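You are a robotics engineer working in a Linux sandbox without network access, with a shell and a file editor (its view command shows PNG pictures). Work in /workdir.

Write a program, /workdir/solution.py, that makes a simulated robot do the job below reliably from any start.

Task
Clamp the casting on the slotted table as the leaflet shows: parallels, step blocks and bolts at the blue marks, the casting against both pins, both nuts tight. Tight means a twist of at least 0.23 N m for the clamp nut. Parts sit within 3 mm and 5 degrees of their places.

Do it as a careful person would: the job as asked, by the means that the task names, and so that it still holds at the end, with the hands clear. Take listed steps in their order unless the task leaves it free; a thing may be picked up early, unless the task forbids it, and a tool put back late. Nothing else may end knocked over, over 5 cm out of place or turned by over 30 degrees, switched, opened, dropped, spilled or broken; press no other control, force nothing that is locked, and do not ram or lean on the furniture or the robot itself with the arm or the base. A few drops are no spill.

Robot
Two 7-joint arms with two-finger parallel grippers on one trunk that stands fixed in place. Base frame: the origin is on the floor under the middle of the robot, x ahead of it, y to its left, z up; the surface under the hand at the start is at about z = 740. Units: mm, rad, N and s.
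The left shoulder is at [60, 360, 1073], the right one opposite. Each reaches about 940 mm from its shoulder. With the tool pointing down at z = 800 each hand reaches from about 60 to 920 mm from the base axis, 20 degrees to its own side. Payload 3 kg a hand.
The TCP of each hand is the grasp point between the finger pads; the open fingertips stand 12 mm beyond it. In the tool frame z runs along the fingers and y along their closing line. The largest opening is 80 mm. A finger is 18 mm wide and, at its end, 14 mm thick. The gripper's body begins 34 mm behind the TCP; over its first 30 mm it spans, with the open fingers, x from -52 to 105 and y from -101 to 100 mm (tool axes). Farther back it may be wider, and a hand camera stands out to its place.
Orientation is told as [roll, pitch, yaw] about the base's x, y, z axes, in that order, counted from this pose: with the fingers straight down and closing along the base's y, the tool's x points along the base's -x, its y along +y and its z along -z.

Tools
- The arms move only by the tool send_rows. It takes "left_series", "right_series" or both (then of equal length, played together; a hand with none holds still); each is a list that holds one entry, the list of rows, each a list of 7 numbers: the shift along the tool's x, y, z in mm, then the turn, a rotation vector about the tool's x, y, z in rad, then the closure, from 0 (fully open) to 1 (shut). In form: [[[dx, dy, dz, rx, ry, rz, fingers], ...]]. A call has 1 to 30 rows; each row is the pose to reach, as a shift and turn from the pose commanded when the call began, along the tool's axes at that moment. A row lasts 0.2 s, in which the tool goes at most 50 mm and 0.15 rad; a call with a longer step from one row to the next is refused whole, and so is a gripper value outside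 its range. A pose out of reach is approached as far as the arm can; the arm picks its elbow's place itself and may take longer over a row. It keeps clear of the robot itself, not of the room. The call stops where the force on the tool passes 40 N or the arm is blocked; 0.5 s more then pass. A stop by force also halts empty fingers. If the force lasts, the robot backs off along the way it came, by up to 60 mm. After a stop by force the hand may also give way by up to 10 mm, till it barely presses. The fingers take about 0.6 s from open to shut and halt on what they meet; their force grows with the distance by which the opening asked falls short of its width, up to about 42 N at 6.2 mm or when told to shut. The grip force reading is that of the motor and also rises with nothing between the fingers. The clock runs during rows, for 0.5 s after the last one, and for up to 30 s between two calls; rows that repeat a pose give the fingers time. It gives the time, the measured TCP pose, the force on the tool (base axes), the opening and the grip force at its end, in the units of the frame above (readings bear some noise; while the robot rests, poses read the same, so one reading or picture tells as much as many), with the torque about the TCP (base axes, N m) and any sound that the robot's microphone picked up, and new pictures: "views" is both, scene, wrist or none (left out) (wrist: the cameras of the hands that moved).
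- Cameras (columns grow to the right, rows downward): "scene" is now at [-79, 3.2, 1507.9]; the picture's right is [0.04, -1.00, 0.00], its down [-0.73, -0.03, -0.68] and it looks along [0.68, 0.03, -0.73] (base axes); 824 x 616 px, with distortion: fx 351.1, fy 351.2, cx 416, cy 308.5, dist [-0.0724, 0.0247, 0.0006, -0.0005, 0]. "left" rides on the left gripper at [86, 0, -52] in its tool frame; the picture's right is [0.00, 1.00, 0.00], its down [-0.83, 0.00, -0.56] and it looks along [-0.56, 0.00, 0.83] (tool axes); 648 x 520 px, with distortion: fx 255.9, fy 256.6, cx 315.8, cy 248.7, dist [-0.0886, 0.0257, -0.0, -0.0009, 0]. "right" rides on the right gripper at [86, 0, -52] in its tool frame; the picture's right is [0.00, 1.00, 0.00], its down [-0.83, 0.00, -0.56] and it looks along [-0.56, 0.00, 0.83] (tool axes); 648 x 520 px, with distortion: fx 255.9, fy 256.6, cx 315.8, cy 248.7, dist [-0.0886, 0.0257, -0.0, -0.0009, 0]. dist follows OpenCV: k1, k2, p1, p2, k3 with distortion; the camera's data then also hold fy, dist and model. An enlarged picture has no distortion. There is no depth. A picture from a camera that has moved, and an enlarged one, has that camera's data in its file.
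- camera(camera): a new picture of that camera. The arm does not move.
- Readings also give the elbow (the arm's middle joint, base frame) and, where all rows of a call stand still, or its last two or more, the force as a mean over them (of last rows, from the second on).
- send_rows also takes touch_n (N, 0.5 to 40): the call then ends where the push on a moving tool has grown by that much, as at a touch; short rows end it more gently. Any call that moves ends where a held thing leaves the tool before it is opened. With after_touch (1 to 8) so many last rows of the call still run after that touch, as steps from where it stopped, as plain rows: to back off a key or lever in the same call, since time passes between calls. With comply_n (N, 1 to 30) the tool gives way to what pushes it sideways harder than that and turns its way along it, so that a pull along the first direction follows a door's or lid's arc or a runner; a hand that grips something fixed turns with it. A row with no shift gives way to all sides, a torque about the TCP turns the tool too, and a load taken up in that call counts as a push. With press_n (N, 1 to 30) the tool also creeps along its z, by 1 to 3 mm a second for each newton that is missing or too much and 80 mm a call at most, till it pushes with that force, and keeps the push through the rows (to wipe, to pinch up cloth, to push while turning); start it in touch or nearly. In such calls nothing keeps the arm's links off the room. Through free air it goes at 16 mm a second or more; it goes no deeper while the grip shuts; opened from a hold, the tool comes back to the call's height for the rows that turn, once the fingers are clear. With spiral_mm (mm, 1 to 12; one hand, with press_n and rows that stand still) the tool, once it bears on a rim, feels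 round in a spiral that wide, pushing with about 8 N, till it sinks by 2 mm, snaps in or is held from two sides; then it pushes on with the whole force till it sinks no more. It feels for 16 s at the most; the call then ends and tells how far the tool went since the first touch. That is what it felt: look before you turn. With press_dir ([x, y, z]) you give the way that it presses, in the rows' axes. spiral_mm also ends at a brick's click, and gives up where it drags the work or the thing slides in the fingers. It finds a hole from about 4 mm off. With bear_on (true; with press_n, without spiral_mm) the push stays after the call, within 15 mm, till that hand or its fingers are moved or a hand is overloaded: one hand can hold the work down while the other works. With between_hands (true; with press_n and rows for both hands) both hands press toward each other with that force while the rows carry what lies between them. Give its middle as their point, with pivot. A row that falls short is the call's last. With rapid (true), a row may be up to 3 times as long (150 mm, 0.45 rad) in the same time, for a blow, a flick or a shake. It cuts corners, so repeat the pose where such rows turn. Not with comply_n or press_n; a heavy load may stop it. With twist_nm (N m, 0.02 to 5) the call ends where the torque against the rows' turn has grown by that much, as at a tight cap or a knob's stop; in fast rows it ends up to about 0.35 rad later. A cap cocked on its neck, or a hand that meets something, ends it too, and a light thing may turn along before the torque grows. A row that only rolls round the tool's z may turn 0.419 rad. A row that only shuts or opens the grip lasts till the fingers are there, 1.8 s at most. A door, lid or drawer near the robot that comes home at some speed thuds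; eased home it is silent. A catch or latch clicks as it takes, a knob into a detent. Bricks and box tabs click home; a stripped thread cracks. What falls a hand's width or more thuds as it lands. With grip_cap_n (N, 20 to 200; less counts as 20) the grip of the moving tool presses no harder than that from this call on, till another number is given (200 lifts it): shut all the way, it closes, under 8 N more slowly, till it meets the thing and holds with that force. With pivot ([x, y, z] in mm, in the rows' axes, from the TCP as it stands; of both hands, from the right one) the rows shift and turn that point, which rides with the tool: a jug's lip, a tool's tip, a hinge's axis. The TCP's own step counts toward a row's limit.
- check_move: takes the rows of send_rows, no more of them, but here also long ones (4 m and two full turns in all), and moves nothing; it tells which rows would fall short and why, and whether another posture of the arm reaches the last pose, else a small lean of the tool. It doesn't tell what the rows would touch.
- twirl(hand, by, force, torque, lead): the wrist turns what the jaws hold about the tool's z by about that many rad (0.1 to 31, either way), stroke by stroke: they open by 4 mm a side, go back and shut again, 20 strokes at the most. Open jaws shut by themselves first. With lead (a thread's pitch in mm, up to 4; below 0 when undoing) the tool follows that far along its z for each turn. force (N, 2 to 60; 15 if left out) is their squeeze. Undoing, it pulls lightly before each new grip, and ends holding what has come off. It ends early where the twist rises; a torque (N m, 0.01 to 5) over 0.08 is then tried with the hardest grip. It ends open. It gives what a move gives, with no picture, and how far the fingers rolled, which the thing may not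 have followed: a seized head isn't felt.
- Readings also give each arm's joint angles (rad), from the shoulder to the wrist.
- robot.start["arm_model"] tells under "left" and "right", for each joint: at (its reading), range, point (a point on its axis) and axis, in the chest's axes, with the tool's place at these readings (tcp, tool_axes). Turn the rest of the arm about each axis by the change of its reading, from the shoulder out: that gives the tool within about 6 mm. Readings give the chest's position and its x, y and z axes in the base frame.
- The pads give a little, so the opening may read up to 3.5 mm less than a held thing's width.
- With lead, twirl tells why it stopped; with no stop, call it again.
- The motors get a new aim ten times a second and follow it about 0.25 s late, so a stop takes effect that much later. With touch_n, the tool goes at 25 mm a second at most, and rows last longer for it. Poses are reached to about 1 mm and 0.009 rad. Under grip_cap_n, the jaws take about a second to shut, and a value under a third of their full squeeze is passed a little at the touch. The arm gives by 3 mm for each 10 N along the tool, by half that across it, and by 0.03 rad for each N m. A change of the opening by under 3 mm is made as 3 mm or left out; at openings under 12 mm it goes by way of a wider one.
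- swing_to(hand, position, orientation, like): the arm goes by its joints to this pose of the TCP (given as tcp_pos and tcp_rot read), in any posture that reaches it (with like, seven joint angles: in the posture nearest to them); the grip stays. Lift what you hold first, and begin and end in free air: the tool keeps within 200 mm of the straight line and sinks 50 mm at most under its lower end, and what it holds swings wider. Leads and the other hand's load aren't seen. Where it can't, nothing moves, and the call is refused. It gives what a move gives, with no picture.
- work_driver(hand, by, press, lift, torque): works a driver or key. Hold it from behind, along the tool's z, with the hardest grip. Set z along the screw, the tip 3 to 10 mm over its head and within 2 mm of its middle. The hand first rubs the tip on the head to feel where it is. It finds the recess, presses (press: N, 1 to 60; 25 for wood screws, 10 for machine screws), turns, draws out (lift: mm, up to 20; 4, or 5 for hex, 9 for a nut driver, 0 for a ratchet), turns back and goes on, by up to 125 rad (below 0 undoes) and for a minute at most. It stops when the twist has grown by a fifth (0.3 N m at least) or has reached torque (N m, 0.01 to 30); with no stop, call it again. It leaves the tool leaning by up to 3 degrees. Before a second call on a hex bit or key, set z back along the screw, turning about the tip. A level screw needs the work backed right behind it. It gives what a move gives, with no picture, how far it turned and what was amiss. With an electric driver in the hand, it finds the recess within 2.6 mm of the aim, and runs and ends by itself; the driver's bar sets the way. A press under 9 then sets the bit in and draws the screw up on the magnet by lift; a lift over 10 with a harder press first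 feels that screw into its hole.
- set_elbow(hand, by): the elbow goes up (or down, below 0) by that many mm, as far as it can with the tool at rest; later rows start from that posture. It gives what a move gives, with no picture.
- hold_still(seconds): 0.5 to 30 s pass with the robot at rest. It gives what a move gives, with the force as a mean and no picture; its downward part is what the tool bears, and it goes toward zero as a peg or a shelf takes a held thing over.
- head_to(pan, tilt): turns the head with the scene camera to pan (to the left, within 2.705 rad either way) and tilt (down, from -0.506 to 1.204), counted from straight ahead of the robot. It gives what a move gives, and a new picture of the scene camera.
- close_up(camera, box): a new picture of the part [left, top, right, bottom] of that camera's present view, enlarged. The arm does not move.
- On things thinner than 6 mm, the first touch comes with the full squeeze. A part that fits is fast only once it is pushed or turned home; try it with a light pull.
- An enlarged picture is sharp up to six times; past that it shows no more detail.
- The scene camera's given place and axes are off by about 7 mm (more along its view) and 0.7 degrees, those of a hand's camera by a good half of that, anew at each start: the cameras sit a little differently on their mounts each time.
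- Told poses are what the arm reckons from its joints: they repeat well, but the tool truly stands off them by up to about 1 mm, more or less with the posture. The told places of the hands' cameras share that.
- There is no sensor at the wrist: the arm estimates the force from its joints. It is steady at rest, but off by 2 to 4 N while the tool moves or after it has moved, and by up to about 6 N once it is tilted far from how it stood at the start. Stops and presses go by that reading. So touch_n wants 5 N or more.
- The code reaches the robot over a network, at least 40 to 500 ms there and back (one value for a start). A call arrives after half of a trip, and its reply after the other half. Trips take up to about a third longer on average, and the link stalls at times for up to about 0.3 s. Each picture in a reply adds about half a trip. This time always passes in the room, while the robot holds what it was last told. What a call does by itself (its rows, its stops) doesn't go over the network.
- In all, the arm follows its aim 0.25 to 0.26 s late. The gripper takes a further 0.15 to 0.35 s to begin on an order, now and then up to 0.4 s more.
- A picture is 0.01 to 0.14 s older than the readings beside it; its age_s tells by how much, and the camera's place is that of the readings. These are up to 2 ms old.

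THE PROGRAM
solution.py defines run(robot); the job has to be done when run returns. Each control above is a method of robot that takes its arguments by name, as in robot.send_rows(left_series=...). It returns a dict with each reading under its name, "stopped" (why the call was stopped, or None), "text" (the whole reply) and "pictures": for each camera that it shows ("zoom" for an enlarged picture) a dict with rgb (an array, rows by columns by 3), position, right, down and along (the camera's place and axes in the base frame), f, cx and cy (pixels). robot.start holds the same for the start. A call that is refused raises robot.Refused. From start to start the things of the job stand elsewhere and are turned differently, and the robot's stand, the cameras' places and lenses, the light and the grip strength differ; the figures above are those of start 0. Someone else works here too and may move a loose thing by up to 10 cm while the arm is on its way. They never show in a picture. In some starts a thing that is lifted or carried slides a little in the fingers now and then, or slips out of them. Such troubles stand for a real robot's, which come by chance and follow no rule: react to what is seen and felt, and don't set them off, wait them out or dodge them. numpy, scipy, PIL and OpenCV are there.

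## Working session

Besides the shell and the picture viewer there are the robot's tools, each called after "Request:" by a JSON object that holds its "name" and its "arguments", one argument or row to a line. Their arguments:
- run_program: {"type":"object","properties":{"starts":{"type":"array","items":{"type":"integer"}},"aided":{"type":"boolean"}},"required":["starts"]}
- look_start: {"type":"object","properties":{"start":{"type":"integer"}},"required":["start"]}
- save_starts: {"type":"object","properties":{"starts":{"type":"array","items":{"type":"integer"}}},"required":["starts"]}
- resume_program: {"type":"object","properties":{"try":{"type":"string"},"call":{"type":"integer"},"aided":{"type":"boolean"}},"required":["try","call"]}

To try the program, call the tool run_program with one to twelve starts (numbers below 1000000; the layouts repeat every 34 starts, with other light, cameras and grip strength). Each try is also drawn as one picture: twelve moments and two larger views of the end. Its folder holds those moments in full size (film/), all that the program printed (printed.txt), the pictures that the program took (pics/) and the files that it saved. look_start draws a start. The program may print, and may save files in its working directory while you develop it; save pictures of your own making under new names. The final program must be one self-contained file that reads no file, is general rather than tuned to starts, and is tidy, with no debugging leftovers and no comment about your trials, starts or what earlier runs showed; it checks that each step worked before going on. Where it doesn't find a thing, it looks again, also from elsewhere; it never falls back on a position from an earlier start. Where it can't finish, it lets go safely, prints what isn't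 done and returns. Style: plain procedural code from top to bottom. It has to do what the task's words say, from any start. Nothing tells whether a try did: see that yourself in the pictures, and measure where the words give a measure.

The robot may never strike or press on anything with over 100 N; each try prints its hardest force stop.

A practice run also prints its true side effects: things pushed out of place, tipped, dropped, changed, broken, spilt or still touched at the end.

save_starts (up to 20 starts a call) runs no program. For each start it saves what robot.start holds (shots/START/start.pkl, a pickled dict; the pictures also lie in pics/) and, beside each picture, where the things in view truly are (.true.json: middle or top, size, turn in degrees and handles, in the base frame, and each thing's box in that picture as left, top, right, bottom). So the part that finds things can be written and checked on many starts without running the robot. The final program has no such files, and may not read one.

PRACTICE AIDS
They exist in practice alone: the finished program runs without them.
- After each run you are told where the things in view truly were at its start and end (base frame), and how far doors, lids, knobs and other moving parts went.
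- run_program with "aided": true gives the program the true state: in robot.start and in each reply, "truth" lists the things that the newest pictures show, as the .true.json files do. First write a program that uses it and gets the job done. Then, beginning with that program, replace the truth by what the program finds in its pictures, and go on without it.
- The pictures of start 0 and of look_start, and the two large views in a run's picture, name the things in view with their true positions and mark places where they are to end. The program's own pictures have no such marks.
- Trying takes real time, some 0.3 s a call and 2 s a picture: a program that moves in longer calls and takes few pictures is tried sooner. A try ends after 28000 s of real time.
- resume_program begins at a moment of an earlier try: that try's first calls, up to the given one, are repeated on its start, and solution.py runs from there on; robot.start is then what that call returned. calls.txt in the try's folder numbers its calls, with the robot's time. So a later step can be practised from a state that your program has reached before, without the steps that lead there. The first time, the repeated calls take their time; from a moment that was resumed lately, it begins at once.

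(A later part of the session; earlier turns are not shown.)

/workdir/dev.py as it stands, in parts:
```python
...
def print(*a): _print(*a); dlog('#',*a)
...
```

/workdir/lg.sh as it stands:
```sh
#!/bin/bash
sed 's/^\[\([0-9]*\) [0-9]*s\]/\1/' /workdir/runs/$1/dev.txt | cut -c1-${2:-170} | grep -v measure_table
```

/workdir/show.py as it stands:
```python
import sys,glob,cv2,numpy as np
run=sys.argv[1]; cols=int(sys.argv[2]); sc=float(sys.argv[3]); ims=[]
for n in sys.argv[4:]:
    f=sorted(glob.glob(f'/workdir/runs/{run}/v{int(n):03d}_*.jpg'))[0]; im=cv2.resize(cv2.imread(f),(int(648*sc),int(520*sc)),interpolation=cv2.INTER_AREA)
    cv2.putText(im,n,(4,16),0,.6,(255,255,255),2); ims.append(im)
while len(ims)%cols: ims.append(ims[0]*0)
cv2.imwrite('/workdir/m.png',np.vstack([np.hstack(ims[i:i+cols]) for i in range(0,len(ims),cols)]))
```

```bash
cd /workdir && ./lg.sh 017_start15 200 | sed -n 1,75p; grep -h END runs/017*/dev.txt
```

```text
28 leaflet None
34 stock v11 7.9s washer0.87 parallel0.84 parallel0.82 block0.78 nut0.77 strap0.76 pin0.75 bolt0.72 
42 stock v13 4.7s washer0.86 casting0.85 strap0.81 block0.75 nut0.73 bolt0.61 pin0.58 
42 ==== STEP back parallel
50 stock v15 0.4s parallel0.72 parallel0.67 | parallel err [-0.4 -0.1  1.3] tilt 0.4/0 dyaw -0.3
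51 plan parallel 1.5s right cost 6.2 w 10 open 16 at [-0.  0. 15.] lean 0/0
54   pick_up v17 parallel 0.93 err [-0.4 -0.6  1.3] tilt 0.5/0 dyaw -0.3
61   hold v18 0.2s 0.85 moved [-1.   0.4  1.7] [ 0.  -0.1 -0.1] err [-0.2 -0.4  0.1] tilt 0.4/0 dyaw 0.4
66   lower 0.7
69 # back parallel: 0.8 mm and 0.1 degrees from its place (0.92)
71 ==== STEP front parallel
77 stock v20 0.3s parallel0.90 block0.84 strap0.85 | parallel err [-0.1  0.1  0.8] tilt 0.5/0 dyaw -0.2
78 plan parallel 2.0s right cost 6.7 w 76 open 80 at [ 0.  0. 15.] lean 0/0
81   pick_up v22 parallel 0.95 err [ 0.3 -0.1  0.5] tilt 0.9/0 dyaw -0.1
88   hold v23 0.3s 0.83 moved [-0.1  0.1  1. ] [ 0.1 -0.6 -0.1] err [ 0.8 -0.2  0.4] tilt 0.7/1 dyaw 0.6
91   lower 0.4
94 # front parallel: 0.4 mm and 0.4 degrees from its place (0.90)
96 ==== STEP right pin
102 stock v25 0.3s strap0.72 pin0.85 bolt0.72 | pin err [-0.7 -0.1  1.3] tilt 0.0/0 dyaw -9.3
103 plan pin 1.0s right cost 4.4 w 14 open 26 at [-0.3  0.1 32.9] lean 5/5
106   pick_up v27 pin 0.86 err [-0.6 -0.3  1.1] tilt 0.4/0 dyaw -9.3
113   hold v28 0.2s 0.82 moved [-0.6  0.4  2.3] [ 0.1  0.7 -0. ] err [1.8 0.5 0.5] tilt 0.5/0 dyaw -8.4
119   lower -0.4
122 # right pin: 0.3 mm and 0.0 degrees from its place (0.81)
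124 ==== STEP left pin
130 stock v30 0.3s strap0.81 pin0.79 | pin err [0.8 0.3 0. ] tilt 89.0/90 dyaw -0.1
131 plan pin 0.8s left cost 21.1 w 14 open 26 at [-2.3  9.4 41.4] lean 49/40
134   pick_up v32 pin 0.83 err [ 0.   0.5 -0.1] tilt 89.0/90 dyaw -0.3
142   hold v33 0.2s 0.79 moved [-0.6 -0.   0.8] [ 0.   0.4 -0. ] err [-0.6 -1.2  0.6] tilt 0.3/1 dyaw -36.4
148   lower 0.4
151 # left pin: 0.4 mm and 0.0 degrees from its place (0.80)
153 ==== STEP casting
159 stock v35 0.4s casting0.86 strap0.81 | casting err [ 0.4  1.1 -8.8] tilt 179.6/0 dyaw -0.1
159 plan casting 0.1s None
159 plan casting 0.1s None
159 plan casting 0.1s None
159 plan casting 0.1s None
159 plan casting 0.1s None
159 plan casting 0.1s None
159 plan casting 0.1s None
160 plan casting 2.1s left cost 14.7 w 52 open 64 at [3.  0.  2.8] lean 50/40
161 plan casting 1.1s left cost 12.0 w 52 open 64 at [2.1 0.  2.6] lean 45/33
164   pick_up v37 casting 0.92 err [-0.4  1.3 -9.5] tilt 179.6/0 dyaw 0.1
172   hold v38 0.3s 0.92 moved [ 0.1  0.6 -0.2] [-0.   0.2  0.1] err [ 9.  -4.2 -1.8] tilt 102.5/78 dyaw -0.1
175   lower 0.6
183 stock v39 0.6s washer0.86 casting0.81 | casting err [ 0.5  0.1 -0. ] tilt 90.1/90 dyaw -14.2
186 plan casting 4.1s right cost 16.5 w 52 open 64 at [-1.7  0.  15.6] lean 55/35
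190   pick_up v41 casting 0.77 err [-0.4 -0.1  0.1] tilt 89.9/90 dyaw -3.7
197   hold v42 0.4s 0.83 moved [ 0.1 -0.4  0.3] [ 0.1  0.2 -0.1] err [0.3 0.2 1.3] tilt 0.6/1 dyaw 0.5
202   lower 0.5
204 # casting: the casting does not come up against the pins
211 stock v43 0.3s casting0.79 | casting err [-0.2  0.5  1.1] tilt 0.4/0 dyaw -0.0
212 plan casting 2.1s right cost 4.7 w 52 open 64 at [-0.   0.  16.2] lean 0/0
215   pick_up v45 casting 0.79 err [-0.1  0.6  0.4] tilt 0.5/0 dyaw 0.0
222   hold v46 0.5s 0.80 moved [-0.7 -0.   0.4] [-0.3  0.6 -0.1] err [-0.4  0.6  0.2] tilt 0.8/1 dyaw -0.0
227   lower 0.0
232 # casting: 1.1 mm and 0.3 degrees from its place (0.76)
234 ==== STEP left bolt
240 stock v48 0.5s washer0.74 strap0.79 block0.75 nut0.82 bolt0.73 | bolt err [0.6 0.3 0.3] tilt 0.0/0 dyaw 2.8
241 plan bolt 1.9s left cost 4.6 w 10 open 22 at [ 0.   0.  75.4] lean 0/0
244   pick_up v50 bolt 0.78 err [0.8 0.5 0.2] tilt 0.2/0 dyaw 2.3
251   hold v51 0.3s 0.76 moved [0.3 0.2 0.4] [0.1 0.2 0.1] err [0.8 0.1 0.7] tilt 0.4/0 dyaw 3.5
256   lower 0.7
267 # left bolt: 0.2 mm and 0.2 degrees from its place (0.82)
269 ==== STEP right bolt
275 stock v53 0.5s washer0.73 block0.80 nut0.78 strap0.75 bolt0.71 | bolt err [-0.1 -0.1  1.2] tilt 0.2/0 dyaw 2.7
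276 plan bolt 1.9s right cost 4.7 w 10 open 22 at [ 0.   0.  75.4] lean 0/0
279   pick_up v55 bolt 0.82 err [-0.3 -0.3  1.1] tilt 0.3/0 dyaw 2.4
286   hold v56 0.3s 0.79 moved [0.  0.6 0.1] [-0.3 -0.3  0. ] err [-0.9  0.2  1.3] tilt 0.6/0 dyaw 1.5
291   lower 1.5
302 # right bolt: 1.8 mm and 0.3 degrees from its place (0.86)
304 ==== STEP right step block
310 stock v58 0.4s block0.62 strap0.75 | block err [-0.5  0.6  1.1] tilt 0.3/0 dyaw -0.3
311 plan block 2.4s right cost 6.9 w 24 open 36 at [-2.4  0.  29.3] lean 5/5
314   pick_up v60 block 0.85 err [-0.4  1.1  0.1] tilt 0.9/0 dyaw -0.4
[1517 1522s] END 2325.4 cpu 263.586268797 MB 640
[748 1928s] END 1725.0 cpu 54.794425358 MB 588
[572 1728s] END 1532.5 cpu 46.739768986 MB 612
[876 2039s] END 1892.9 cpu 75.511003338 MB 601
```

```bash
cd /workdir && ls runs/017_start14 | grep -E '^v' | tr '\n' ' ' | cut -c1-2500; grep -n -i -B6 -A3 "left the tool" runs/*/dev.txt | cut -c1-220 | head -60
```

```text
v010_leaflet.jpg v011_stock.jpg v012_stock.jpg v013_stock.jpg v014_stock.jpg v015_stock.jpg v016_stock.jpg v017_fit.jpg v018_fit.jpg v019_fit.jpg v020_stock.jpg v021_stock.jpg v022_fit.jpg v023_fit.jpg v024_stock.jpg v025_stock.jpg v026_fit.jpg v027_stock.jpg v028_stock.jpg v029_fit.jpg v030_fit.jpg v031_stock.jpg v032_stock.jpg v033_fit.jpg v034_fit.jpg v035_fit.jpg v036_stock.jpg v037_stock.jpg v038_fit.jpg v039_fit.jpg v040_fit.jpg v041_stock.jpg v042_stock.jpg v043_fit.jpg v044_fit.jpg v045_fit.jpg v046_stock.jpg v047_stock.jpg v048_fit.jpg v049_fit.jpg v050_stock.jpg v051_stock.jpg v052_fit.jpg v053_fit.jpg v054_stock.jpg v055_stock.jpg v056_fit.jpg v057_fit.jpg v058_fit.jpg v059_stock.jpg v060_stock.jpg v061_fit.jpg v062_fit.jpg v063_fit.jpg v064_stock.jpg v065_stock.jpg v066_fit.jpg v067_fit.jpg v068_fit.jpg v069_stock.jpg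 v070_stock.jpg v071_fit.jpg v072_fit.jpg v073_fit.jpg v074_stock.jpg v075_stock.jpg v076_fit.jpg v077_fit.jpg v078_fit.jpg v079_stock.jpg v080_stock.jpg v081_fit.jpg v082_fit.jpg v083_fit.jpg v084_stock.jpg v085_stock.jpg v086_stock.jpg v087_stock.jpg v088_fit.jpg v089_fit.jpg v090_stock.jpg v091_stock.jpg v092_stock.jpg v093_stock.jpg v094_stock.jpg v095_stock.jpg v096_stock.jpg v097_stock.jpg v098_stock.jpg v099_stock.jpg v100_stock.jpg v101_stock.jpg v102_stock.jpg v103_stock.jpg v104_stock.jpg v105_stock.jpg v106_stock.jpg v107_stock.jpg v108_stock.jpg v109_stock.jpg v110_stock.jpg v111_stock.jpg v112_stock.jpg v113_stock.jpg v114_stock.jpg v115_stock.jpg v116_stock.jpg v117_stock.jpg v118_stock.jpg v119_stock.jpg v120_stock.jpg v121_stock.jpg v122_stock.jpg v123_stock.jpg v124_stock.jpg v125_stock.jpg v126_stock.jpg v127_stock.jpg v128_stock.jpg v129_stock.jpg v130_stock.jpg v131_stock.jpg v132_stock.jpg v133_stock.jpg v134_stock.jpg v135_stock.jpg v136_stock.jpg v137_stock.jpg v138_stock.jpg v139_stock.jpg v140_stock.jpg v141_stock.jpg v142_stock.jpg v143_stock.jpg v144_stock.jpg v145_stock.jpg v146_stock.jpg v147_stock.jpg v148_stock.jpg v149_stock.jpg v150_stock.jpg v151_stock.jpg v152_stock.jpg v153_stock.jpg v154_stock.jpg v155_stock.jpg v156_stock.jpg v157_stock.jpg v158_stock.jpg v159_stock.jpg v160_stock.jpg v161_stock.jpg v162_stock.jpg v163_stock.jpg v164_stock.jpg v165_stock.jpg v166_stock.jpg v167_stock.jpg v168_stock.jpg v169_stock.jpg v170_stock.jpg v171_stock.jpg v172_stock.jpg v173_stock.jpg v174_stock.jpg v175_stock.jpg v176_stock.jpg v177_stock.jpg v178_stock.jpg v179_stock.jpg v180_stock.jpg v181_stock.jpg 
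runs/010_start0/dev.txt-47-[201 183s]   measure_table v44 table 0.93 err [0.8 0.2 0.1] tilt 0.1/0 dyaw 0.0
runs/010_start0/dev.txt-48-[201 183s] # left bolt: 0.9 mm and 0.0 degrees from its place (0.75)
runs/010_start0/dev.txt-49-[201 183s] ==== STEP right bolt
runs/010_start0/dev.txt-50-[208 190s] stock v45 0.5s washer0.82 block0.80 strap0.77 bolt0.76 | bolt err [ 0.6 -0.  -0.7] tilt 0.3/0 dyaw 0.5
runs/010_start0/dev.txt-51-[209 193s] plan bolt 2.4s right cost 4.6 w 10 open 22/19 at [ 0.   0.  75.4] lean 0/0
runs/010_start0/dev.txt-52-[212 195s]   pick_up v47 bolt 0.82 err [ 0.9  0.1 -0.5] tilt 0.6/0 dyaw 0.6
runs/010_start0/dev.txt:53:[218 200s] STOP send_rows stopped in row 1 (right hand): the held thing left the tool; the commanded pose is now the measured one
runs/010_start0/dev.txt-54-[218 200s] # right bolt: the bolt slipped out
runs/010_start0/dev.txt-55-[225 206s] stock v48 0.4s washer0.83 block0.81 strap0.79 nut0.73 bolt0.70 
runs/010_start0/dev.txt-56-[231 212s] stock v50 0.5s washer0.80 block0.81 strap0.79 bolt0.77 | bolt err [ 0.3 -0.8 -0. ] tilt 0.3/0 dyaw -0.6
--
runs/015_start0/dev.txt-173-[504 975s] # left nut: the left nut does not sit in its place
runs/015_start0/dev.txt-174-[511 982s] stock v94 0.3s nut0.82 | nut err [ 0.1 -0.5 -0.1] tilt 2.2/0 dyaw 9.7
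runs/015_start0/dev.txt-175-[512 983s] plan nut 0.9s left cost 4.5 w 28 open 40 at [ 0.   0.  15.3] lean 2/0
runs/015_start0/dev.txt-176-[515 986s]   pick_up v96 nut 0.83 err [ 0.2 -0.6 -0.1] tilt 2.1/0 dyaw 9.8
runs/015_start0/dev.txt-177-[520 995s] STOP send_rows stopped in row 3 (left hand): the force on the tool passed its limit at 44 N (the readings are from after the stop); the commanded pose is now the measured one
runs/015_start0/dev.txt-178-[520 995s] # left nut: the nut did not come free
runs/015_start0/dev.txt:179:[521 998s] STOP send_rows stopped in row 4 (left hand): the held thing left the tool; the commanded pose is now the measured one
runs/015_start0/dev.txt-180-[521 998s] # the nut slipped out
runs/015_start0/dev.txt-181-[527 1004s] stock v97 0.5s nut0.82 | nut err [0.4 0.4 0. ] tilt 90.4/90 dyaw -0.2
runs/015_start0/dev.txt-182-[527 1004s] plan nut 0.0s None
```

```bash
cd /workdir && ls runs/017_start14/pics | sed -n 1,12p; python3 - <<'E'
import cv2,glob,numpy as np
fs=sorted(glob.glob('runs/017_start5/pics/*.png'))
print(len(fs),fs[:5],fs[-5:])
ims=[cv2.resize(cv2.imread(f),(648,520))[::-1,::-1] for f in (fs[5],fs[7],fs[-12],fs[-1])]
cv2.imwrite('m.png',np.vstack([np.hstack(ims[:2]),np.hstack(ims[2:])]))
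E
```

```text
000_left.json
000_left.png
000_right.json
000_right.png
000_scene.json
000_scene.png
006_scene.json
006_scene.png
009_zoom.json
009_zoom.png
013_zoom.json
013_zoom.png
117 ['runs/017_start5/pics/000_left.png', 'runs/017_start5/pics/000_right.png', 'runs/017_start5/pics/000_scene.png', 'runs/017_start5/pics/006_scene.png', 'runs/017_start5/pics/009_zoom.png'] ['runs/017_start5/pics/616_right.png', 'runs/017_start5/pics/619_right.png', 'runs/017_start5/pics/623_right.png', 'runs/017_start5/pics/626_right.png', 'runs/017_start5/pics/628_zoom.png']
```

```bash
cd /workdir && python3 show.py 017_start14 3 0.8 66 67 68 69 71 72 73 76 77
```

```text
(no output)
```

View /workdir/m.png

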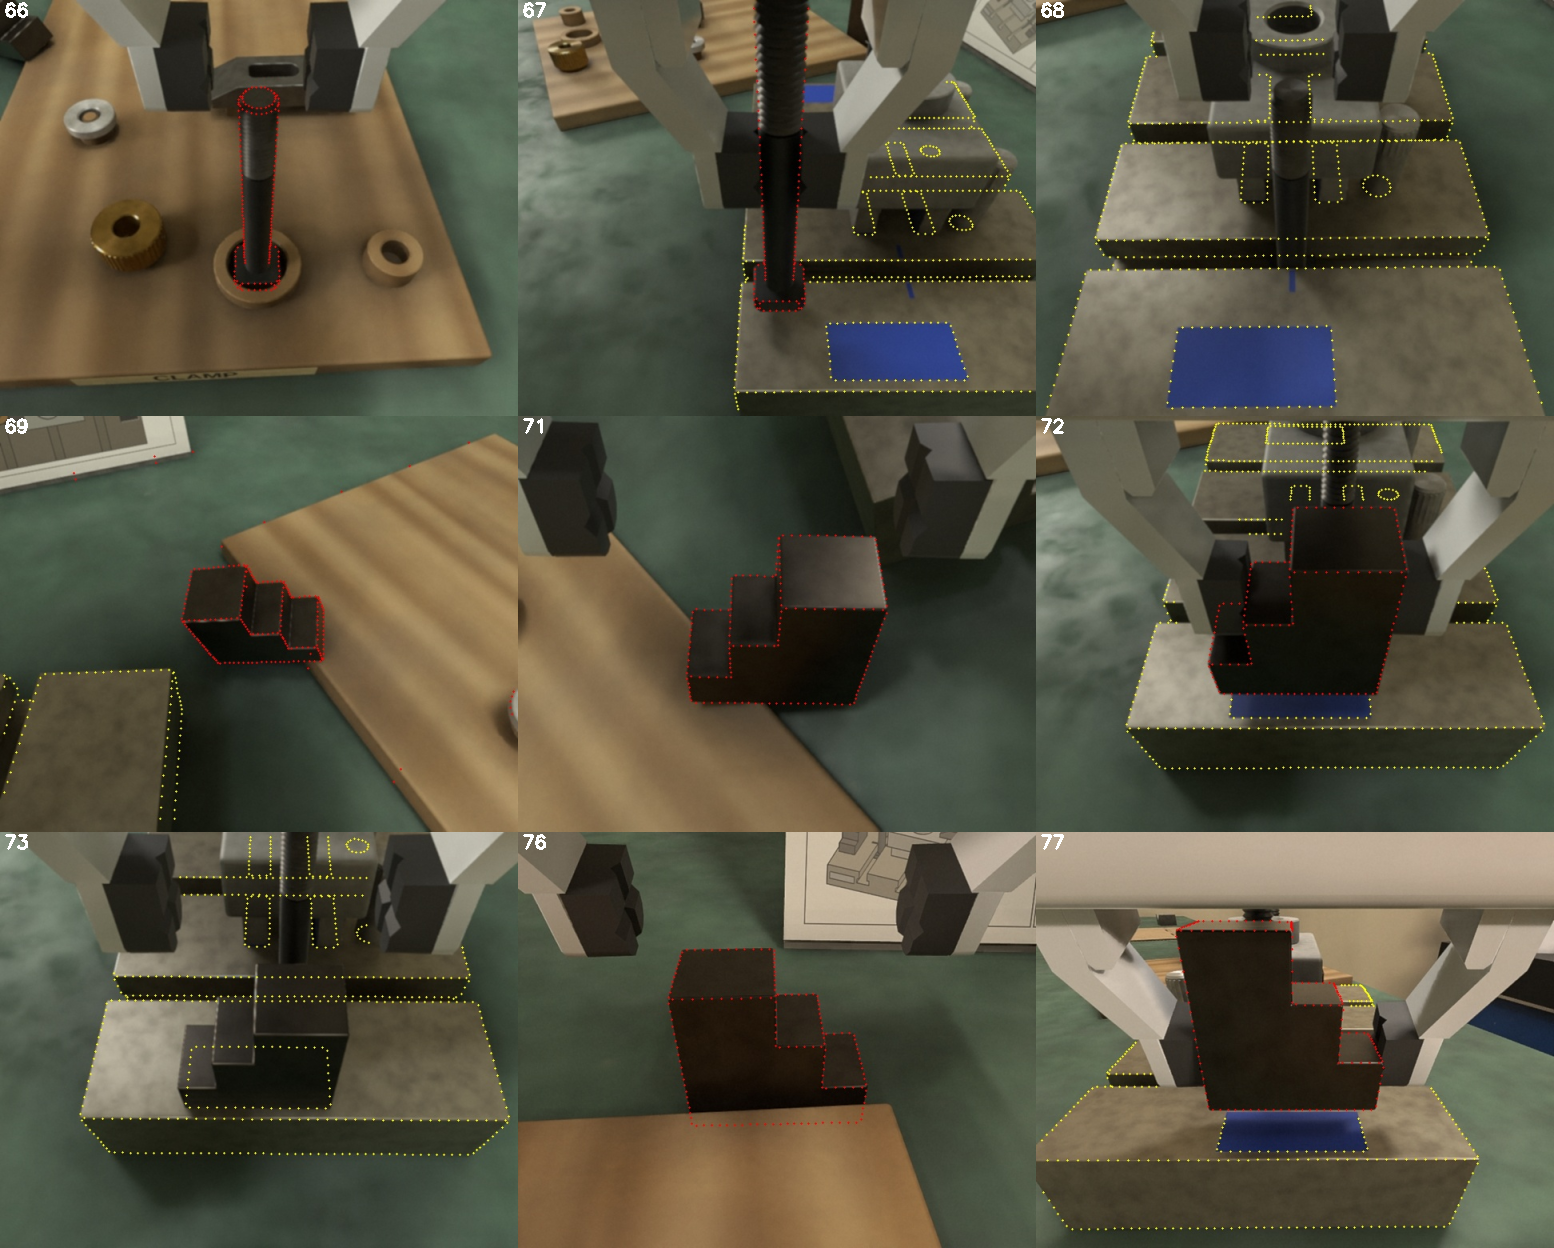

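```bash
cd /workdir && for s in 5 8 15; do echo == $s; tail -22 runs/017_start$s/dev.txt | cut -c1-200 | grep -v '^  ' | tail -8; tail -5 runs/017_start$s/calls.txt; done; cat runs/017_start5/printed.txt | tail -12 | cut -c1-300
```

```text
== 5
[563 1670s]   twirl 5.201 3 tq -0.07 f [-0.6, 2.2, -0.5] off [ 0.2  0.4 -0.3] yaw 150.3 bolt[ -0.3 -59.9  26. ]-6 strap[ -0.7 -69.1  48. ]-0 nut[ -0.3 -59.9  68. ]124
[566 1721s]   twirl 5.201 3 tq -0.01 f [-0.4, 0.5, 0.2] off [-0.   0.3 -0.2] yaw -146.7 bolt[ -0.3 -59.9  26. ]-6 strap[ -0.7 -69.1  48. ]-0 nut[ -0.3 -59.9  68. ]123
[568 1722s]   measure_table v93 table 0.81 err [ 0.5 -0.1 -0.1] tilt 0.0/0 dyaw 0.1
[568 1722s] # right nut: 0.7 mm and 0.1 degrees from its place (0.81)
[572 1728s] Traceback (most recent call last):
<run_path>.Trouble: the right hand did not get there

[572 1728s] END 1532.5 cpu 46.739768986 MB 612
568 1519.1 s close_up
569 1524.2 s send_rows
570 1525.6 s swing_to
571 1527.0 s send_rows
572 1532.5 s send_rows
== 8
[863 2014s]   twirl None None tq 0.0 f [-0.4, 3.0, 0.3] off [ 0.3 -0.4  0.2] yaw -178.4 bolt[  0.6 -59.9  26. ]-5 strap[  0.1 -68.4  48. ]1 nut[  0.6 -59.9  68. ]91
[865 2018s]   twirl None None tq 0.04 f [-1.5, 2.7, 0.0] off [ 0.2 -0.4  0.2] yaw -179.3 bolt[  0.6 -59.9  26. ]-5 strap[  0.1 -68.4  48. ]1 nut[  0.6 -59.9  68. ]91
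[867 2022s]   twirl None None tq 0.12 f [-4.2, 3.0, -0.8] off [ 0.4 -0.4  0.2] yaw 179.6 bolt[  0.6 -59.9  26. ]-5 strap[  0.1 -68.4  48. ]1 nut[  0.6 -59.9  68. ]91
[869 2026s]   twirl None None tq 0.16 f [-1.6, 2.9, -0.5] off [ 0.3 -0.3  0.2] yaw 178.9 bolt[  0.6 -59.9  26. ]-5 strap[  0.1 -68.4  48. ]1 nut[  0.6 -59.9  68. ]91
[871 2031s]   twirl None None tq 0.13 f [-1.9, 3.5, -0.7] off [ 0.4 -0.4  0.3] yaw 177.3 bolt[  0.6 -59.9  26. ]-5 strap[  0.1 -68.4  48. ]1 nut[  0.6 -59.9  68. ]91
[873 2035s]   twirl None None tq 0.12 f [-3.9, 3.6, -1.4] off [ 0.5 -0.4  0.3] yaw 176.7 bolt[  0.6 -59.9  26. ]-5 strap[  0.1 -68.4  48. ]1 nut[  0.6 -59.9  68. ]90
[875 2038s]   twirl None None tq 0.03 f [-1.9, 0.3, -1.1] off [ 0.5 -1.4  0.5] yaw 176.1 bolt[  0.6 -59.9  26. ]-5 strap[  0.1 -68.4  48. ]1 nut[  0.6 -59.9  68. ]90
[876 2039s] END 1892.9 cpu 75.511003338 MB 601
872 1889.5 s send_rows
873 1889.6 s camera
874 1890.9 s send_rows
875 1891.0 s camera
876 1892.9 s send_rows
== 15
[735 1900s]   twirl None None tq 0.57 f [1.8, 1.2, 0.0] off [ 0.3 -0.4 -0. ] yaw -161.5 bolt[-1.6 60.1 26. ]-6 strap[-0.9 69.  48. ]-3 nut[-1.6 60.1 68. ]16
[737 1905s]   twirl None None tq 0.32 f [1.6, 1.7, 0.8] off [ 0.2 -0.4 -0. ] yaw -162.3 bolt[-1.6 60.1 26. ]-6 strap[-0.9 69.  48. ]-3 nut[-1.6 60.1 68. ]15
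[739 1910s]   twirl None None tq 0.54 f [2.2, 1.7, 0.6] off [ 0.2 -0.5 -0. ] yaw -163.7 bolt[-1.6 60.1 26. ]-6 strap[-0.9 69.  48. ]-3 nut[-1.6 60.1 68. ]15
[741 1915s]   twirl None None tq 0.41 f [1.0, 0.0, 0.0] off [ 0.1 -0.4 -0. ] yaw -164.6 bolt[-1.6 60.1 26. ]-6 strap[-0.9 69.  48. ]-3 nut[-1.6 60.1 68. ]15
[743 1919s]   twirl None None tq 0.35 f [1.5, 3.0, -0.2] off [ 0.2 -0.4 -0. ] yaw -165.4 bolt[-1.6 60.1 26. ]-6 strap[-0.9 69.  48. ]-3 nut[-1.6 60.1 68. ]15
[745 1924s]   twirl None None tq 0.31 f [1.7, 2.1, -0.2] off [ 0.1 -0.5 -0. ] yaw -166.4 bolt[-1.6 60.1 26. ]-6 strap[-0.9 69.  48. ]-3 nut[-1.6 60.1 68. ]15
[747 1927s]   twirl None None tq 0.1 f [2.1, 1.6, -0.2] off [ 0.2 -0.3 -0. ] yaw -166.5 bolt[-1.6 60.1 26. ]-6 strap[-0.9 69.  48. ]-3 nut[-1.6 60.1 68. ]15
[748 1928s] END 1725.0 cpu 54.794425358 MB 588
744 1721.5 s send_rows
745 1721.6 s camera
746 1722.9 s send_rows
747 1723.0 s camera
748 1725.0 s send_rows
  File "<frozen runpy>", line 88, in _run_code
  File "solution.py", line 1732, in run
    if 'experiment' in globals(): experiment()
                                  ~~~~~~~~~~^^
  File "solution.py", line 1739, in experiment
    set_fingers(hand,40); travel(hand,shift(*grip+[0,0,40])@turn('z',bearing(grip-job.shoulders[hand]))@POINTING_DOWN); centre_on(hand,grip)
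                          ~~~~~~^^^^^^^^^^^^^^^^^^^^^^^^^^^^^^^^^^^^^^^^^^^^^^^^^^^^^^^^^^^^^^^^^^^^^^^^^^^^^^^^^^^^^^
  File "solution.py", line 874, in travel
    raise Trouble(f"the {hand} hand did not get there")
<run_path>.Trouble: the right hand did not get there
```

```bash
cd /workdir && for s in 8 15; do echo == $s; grep twirl runs/017_start$s/dev.txt | tail -28 | sed 's/^\[\([0-9]*\) [0-9]*s\]/\1/; s/twirl None None//' | cut -c1-170; done
```

```text
== 8
807   twirl 5.201 3 tq -0.16 f [0.3, 0.5, 1.3] off [-1.4  0.6  1.8] yaw 150.2 bolt[ -0.4 -60.2  25. ]-5 strap[  0.1 -68.4  48. ]2 nut[ -0.4 -60.2  69. ]33
810   twirl 5.201 3 tq 0.0 f [-0.3, -0.9, 0.5] off [-0.5 -0.9 -1. ] yaw -148.1 bolt[ -0.4 -60.2  25. ]-5 strap[  0.1 -68.4  48. ]1 nut[ -0.4 -60.2  68. ]95
813   twirl 5.201 3 tq 0.05 f [0.4, -1.2, -0.9] off [-1.4  1.3 -0.4] yaw 94.0 bolt[ -0.4 -60.2  26. ]-5 strap[  0.1 -68.4  48. ]2 nut[ -0.4 -60.2  68. ]161
816   twirl 5.201 3 tq -0.21 f [-1.0, 0.8, 0.3] off [-0.7 -0.  -0.2] yaw 156.0 bolt[  0.6 -59.9  26. ]-5 strap[  0.1 -68.4  48. ]1 nut[  0.6 -59.9  68. ]100
819   twirl 5.201 3 tq -0.04 f [-1.3, -0.7, 1.1] off [-0.8 -0.2 -0.3] yaw -141.9 bolt[  0.6 -59.9  26. ]-5 strap[  0.1 -68.4  48. ]1 nut[  0.6 -59.9  68. ]94
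822   twirl 5.201 3 tq -0.1 f [-0.3, -0.9, 1.8] off [-0.5 -0.4 -0.5] yaw 100.5 bolt[  0.6 -59.9  26. ]-5 strap[  0.1 -68.4  48. ]1 nut[  0.6 -59.9  68. ]93
825   twirl 5.201 3 tq 0.1 f [-0.4, -0.7, 0.7] off [-1.3 -0.1 -0.4] yaw 162.4 bolt[  0.6 -59.9  26. ]-5 strap[  0.1 -68.4  48. ]1 nut[  0.6 -59.9  68. ]92
828   twirl 5.201 3 tq 0.07 f [-1.0, 0.2, 0.5] off [-1.3 -0.6 -0.5] yaw -135.9 bolt[  0.6 -59.9  26. ]-5 strap[  0.1 -68.4  48. ]1 nut[  0.6 -59.9  68. ]91
837    tq 0.06 f [-1.2, -1.5, -0.2] off [ 0.3 -0.7  0.1] yaw -164.3 bolt[  0.6 -59.9  26. ]-5 strap[  0.1 -68.4  48. ]1 nut[  0.6 -59.9  68. ]91
839    tq 0.03 f [-1.0, -0.8, -0.7] off [ 0.2 -0.6  0.1] yaw -165.8 bolt[  0.6 -59.9  26. ]-5 strap[  0.1 -68.4  48. ]1 nut[  0.6 -59.9  68. ]91
841    tq 0.15 f [-1.4, -1.4, -0.8] off [ 0.3 -1.7  0.3] yaw -168.5 bolt[  0.6 -59.9  26. ]-5 strap[  0.1 -68.4  48. ]1 nut[  0.6 -59.9  68. ]91
843    tq -0.02 f [-1.9, -0.2, 0.2] off [ 0.3 -0.8  0.2] yaw -170.0 bolt[  0.6 -59.9  26. ]-5 strap[  0.1 -68.4  48. ]1 nut[  0.6 -59.9  68. ]91
845    tq 0.1 f [-2.6, 1.1, 0.5] off [ 0.3 -0.4  0.2] yaw -170.0 bolt[  0.6 -59.9  26. ]-5 strap[  0.1 -68.4  48. ]1 nut[  0.6 -59.9  68. ]91
847    tq 0.09 f [-1.6, 2.6, -0.2] off [ 0.2 -0.5  0.2] yaw -170.3 bolt[  0.6 -59.9  26. ]-5 strap[  0.1 -68.4  48. ]1 nut[  0.6 -59.9  68. ]91
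849    tq 0.14 f [-2.6, 0.3, 0.2] off [-0.  -0.4  0.2] yaw -171.8 bolt[  0.6 -59.9  26. ]-5 strap[  0.1 -68.4  48. ]1 nut[  0.6 -59.9  68. ]91
851    tq 0.01 f [-4.9, -0.9, 0.8] off [ 0.1 -0.4  0.2] yaw -172.3 bolt[  0.6 -59.9  26. ]-5 strap[  0.1 -68.4  48. ]1 nut[  0.6 -59.9  68. ]91
853    tq 0.02 f [-4.9, 0.2, 1.3] off [ 0.5 -0.4  0.1] yaw -173.5 bolt[  0.6 -59.9  26. ]-5 strap[  0.1 -68.4  48. ]1 nut[  0.6 -59.9  68. ]91
855    tq 0.09 f [-1.8, 1.0, 0.9] off [ 0.5 -0.3  0.1] yaw -174.5 bolt[  0.6 -59.9  26. ]-5 strap[  0.1 -68.4  48. ]1 nut[  0.6 -59.9  68. ]91
857    tq 0.01 f [-0.8, 1.1, 0.7] off [ 0.3 -0.4  0.1] yaw -175.6 bolt[  0.6 -59.9  26. ]-5 strap[  0.1 -68.4  48. ]1 nut[  0.6 -59.9  68. ]91
859    tq -0.09 f [-0.9, 2.4, 0.1] off [ 0.3 -0.4  0.1] yaw -176.5 bolt[  0.6 -59.9  26. ]-5 strap[  0.1 -68.4  48. ]1 nut[  0.6 -59.9  68. ]91
861    tq 0.02 f [-4.4, 0.6, 0.2] off [ 0.2 -0.3  0.1] yaw -177.5 bolt[  0.6 -59.9  26. ]-5 strap[  0.1 -68.4  48. ]1 nut[  0.6 -59.9  68. ]91
863    tq 0.0 f [-0.4, 3.0, 0.3] off [ 0.3 -0.4  0.2] yaw -178.4 bolt[  0.6 -59.9  26. ]-5 strap[  0.1 -68.4  48. ]1 nut[  0.6 -59.9  68. ]91
865    tq 0.04 f [-1.5, 2.7, 0.0] off [ 0.2 -0.4  0.2] yaw -179.3 bolt[  0.6 -59.9  26. ]-5 strap[  0.1 -68.4  48. ]1 nut[  0.6 -59.9  68. ]91
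867    tq 0.12 f [-4.2, 3.0, -0.8] off [ 0.4 -0.4  0.2] yaw 179.6 bolt[  0.6 -59.9  26. ]-5 strap[  0.1 -68.4  48. ]1 nut[  0.6 -59.9  68. ]91
869    tq 0.16 f [-1.6, 2.9, -0.5] off [ 0.3 -0.3  0.2] yaw 178.9 bolt[  0.6 -59.9  26. ]-5 strap[  0.1 -68.4  48. ]1 nut[  0.6 -59.9  68. ]91
871    tq 0.13 f [-1.9, 3.5, -0.7] off [ 0.4 -0.4  0.3] yaw 177.3 bolt[  0.6 -59.9  26. ]-5 strap[  0.1 -68.4  48. ]1 nut[  0.6 -59.9  68. ]91
873    tq 0.12 f [-3.9, 3.6, -1.4] off [ 0.5 -0.4  0.3] yaw 176.7 bolt[  0.6 -59.9  26. ]-5 strap[  0.1 -68.4  48. ]1 nut[  0.6 -59.9  68. ]90
875    tq 0.03 f [-1.9, 0.3, -1.1] off [ 0.5 -1.4  0.5] yaw 176.1 bolt[  0.6 -59.9  26. ]-5 strap[  0.1 -68.4  48. ]1 nut[  0.6 -59.9  68. ]90
== 15
679   twirl 5.201 3 tq 0.04 f [1.1, 0.1, -0.1] off [-0.6 -0.3  1.8] yaw 156.6 bolt[ -2.4 -60.3  25. ]-6 strap[ -2.  -68.3  48. ]2 nut[ -2.4 -60.3  69. ]-42
682   twirl 5.201 3 tq 0.21 f [0.0, 1.1, 0.2] off [-0.7  0.7 -0.6] yaw -141.3 bolt[ -2.4 -60.3  25. ]-6 strap[ -2.  -68.3  48. ]2 nut[ -2.4 -60.3  68. ]20
685   twirl 5.201 3 tq 0.16 f [0.6, 0.5, 0.1] off [-1.5 -0.4 -0.4] yaw 100.5 bolt[ -2.4 -60.3  26. ]-6 strap[ -2.  -68.3  48. ]2 nut[ -2.4 -60.3  68. ]82
688   twirl 5.201 3 tq 0.28 f [0.7, 0.8, 0.6] off [-0.6 -0.2 -0.9] yaw 162.7 bolt[ -1.4 -60.3  26. ]-6 strap[ -2.  -68.3  48. ]1 nut[ -1.4 -60.3  68. ]11
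691   twirl 5.201 3 tq 0.11 f [0.5, 0.3, -1.8] off [-0.9 -1.2 -0.5] yaw -135.0 bolt[ -1.4 -60.3  26. ]-6 strap[ -2.  -68.3  48. ]1 nut[ -1.4 -60.3  68. ]8
694   twirl 5.201 3 tq 0.18 f [1.1, 0.1, -0.7] off [ 0.2 -0.7  0.1] yaw 107.5 bolt[ -1.4 -60.3  26. ]-6 strap[ -2.  -68.3  48. ]1 nut[ -1.4 -60.3  68. ]6
697   twirl 5.201 3 tq 0.19 f [0.4, 0.7, 0.7] off [-1.3 -0.2  0. ] yaw 169.4 bolt[ -1.4 -60.3  26. ]-6 strap[ -2.  -68.3  48. ]1 nut[ -1.4 -60.3  68. ]4
700   twirl 5.201 3 tq 0.18 f [1.6, 1.3, -0.5] off [-0.6 -1.4 -0.5] yaw -128.0 bolt[ -1.4 -60.3  26. ]-6 strap[ -2.  -68.3  48. ]0 nut[ -1.4 -60.3  68. ]3
709    tq 0.31 f [1.0, 1.9, 0.3] off [ 0.   0.6 -0.2] yaw -146.6 bolt[-1.6 60.1 26. ]-5 strap[-0.9 69.  48. ]-3 nut[-1.6 60.1 68. ]18
711    tq 0.27 f [0.6, 0.8, 0.7] off [ 0.   0.5 -0.2] yaw -148.9 bolt[-1.6 60.1 26. ]-5 strap[-0.9 69.  48. ]-3 nut[-1.6 60.1 68. ]18
713    tq 0.27 f [0.6, 0.6, 0.4] off [ 0.1  0.5 -0.2] yaw -150.8 bolt[-1.6 60.1 26. ]-5 strap[-0.9 69.  48. ]-3 nut[-1.6 60.1 68. ]18
715    tq 0.3 f [1.2, 0.0, -0.6] off [ 0.2  0.3 -0.2] yaw -153.0 bolt[-1.6 60.1 26. ]-5 strap[-0.9 69.  48. ]-3 nut[-1.6 60.1 68. ]18
717    tq 0.34 f [2.9, -0.3, 0.3] off [ 0.3 -0.4 -0. ] yaw -153.0 bolt[-1.6 60.1 26. ]-5 strap[-0.9 69.  48. ]-3 nut[-1.6 60.1 68. ]18
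719    tq 0.52 f [-0.3, -3.7, 1.6] off [ 0.3 -0.4 -0. ] yaw -153.2 bolt[-1.6 60.1 26. ]-6 strap[-0.9 69.  48. ]-3 nut[-1.6 60.1 68. ]18
721    tq 0.34 f [0.4, -2.7, 1.1] off [ 0.4 -0.3 -0. ] yaw -154.3 bolt[-1.6 60.1 26. ]-6 strap[-0.9 69.  48. ]-3 nut[-1.6 60.1 68. ]17
723    tq 0.34 f [1.4, 1.4, -1.3] off [ 0.5 -0.2 -0. ] yaw -155.4 bolt[-1.6 60.1 26. ]-6 strap[-0.9 69.  48. ]-3 nut[-1.6 60.1 68. ]17
725    tq 0.35 f [4.8, 2.6, -0.1] off [ 0.4 -0.3 -0. ] yaw -156.4 bolt[-1.6 60.1 26. ]-6 strap[-0.9 69.  48. ]-3 nut[-1.6 60.1 68. ]17
727    tq 0.33 f [3.4, 1.2, -0.2] off [ 0.3 -0.4 -0. ] yaw -157.7 bolt[-1.6 60.1 26. ]-6 strap[-0.9 69.  48. ]-3 nut[-1.6 60.1 68. ]16
729    tq 0.51 f [2.3, 2.0, -1.1] off [ 0.2 -0.4 -0. ] yaw -158.3 bolt[-1.6 60.1 26. ]-6 strap[-0.9 69.  48. ]-3 nut[-1.6 60.1 68. ]16
731    tq 0.36 f [0.2, 0.7, 0.1] off [ 0.2 -0.4 -0. ] yaw -159.6 bolt[-1.6 60.1 26. ]-6 strap[-0.9 69.  48. ]-3 nut[-1.6 60.1 68. ]16
733    tq 0.42 f [-0.5, 0.0, 0.7] off [ 0.2 -0.4 -0. ] yaw -160.3 bolt[-1.6 60.1 26. ]-6 strap[-0.9 69.  48. ]-3 nut[-1.6 60.1 68. ]16
735    tq 0.57 f [1.8, 1.2, 0.0] off [ 0.3 -0.4 -0. ] yaw -161.5 bolt[-1.6 60.1 26. ]-6 strap[-0.9 69.  48. ]-3 nut[-1.6 60.1 68. ]16
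737    tq 0.32 f [1.6, 1.7, 0.8] off [ 0.2 -0.4 -0. ] yaw -162.3 bolt[-1.6 60.1 26. ]-6 strap[-0.9 69.  48. ]-3 nut[-1.6 60.1 68. ]15
739    tq 0.54 f [2.2, 1.7, 0.6] off [ 0.2 -0.5 -0. ] yaw -163.7 bolt[-1.6 60.1 26. ]-6 strap[-0.9 69.  48. ]-3 nut[-1.6 60.1 68. ]15
741    tq 0.41 f [1.0, 0.0, 0.0] off [ 0.1 -0.4 -0. ] yaw -164.6 bolt[-1.6 60.1 26. ]-6 strap[-0.9 69.  48. ]-3 nut[-1.6 60.1 68. ]15
743    tq 0.35 f [1.5, 3.0, -0.2] off [ 0.2 -0.4 -0. ] yaw -165.4 bolt[-1.6 60.1 26. ]-6 strap[-0.9 69.  48. ]-3 nut[-1.6 60.1 68. ]15
745    tq 0.31 f [1.7, 2.1, -0.2] off [ 0.1 -0.5 -0. ] yaw -166.4 bolt[-1.6 60.1 26. ]-6 strap[-0.9 69.  48. ]-3 nut[-1.6 60.1 68. ]15
747    tq 0.1 f [2.1, 1.6, -0.2] off [ 0.2 -0.3 -0. ] yaw -166.5 bolt[-1.6 60.1 26. ]-6 strap[-0.9 69.  48. ]-3 nut[-1.6 60.1 68. ]15
```

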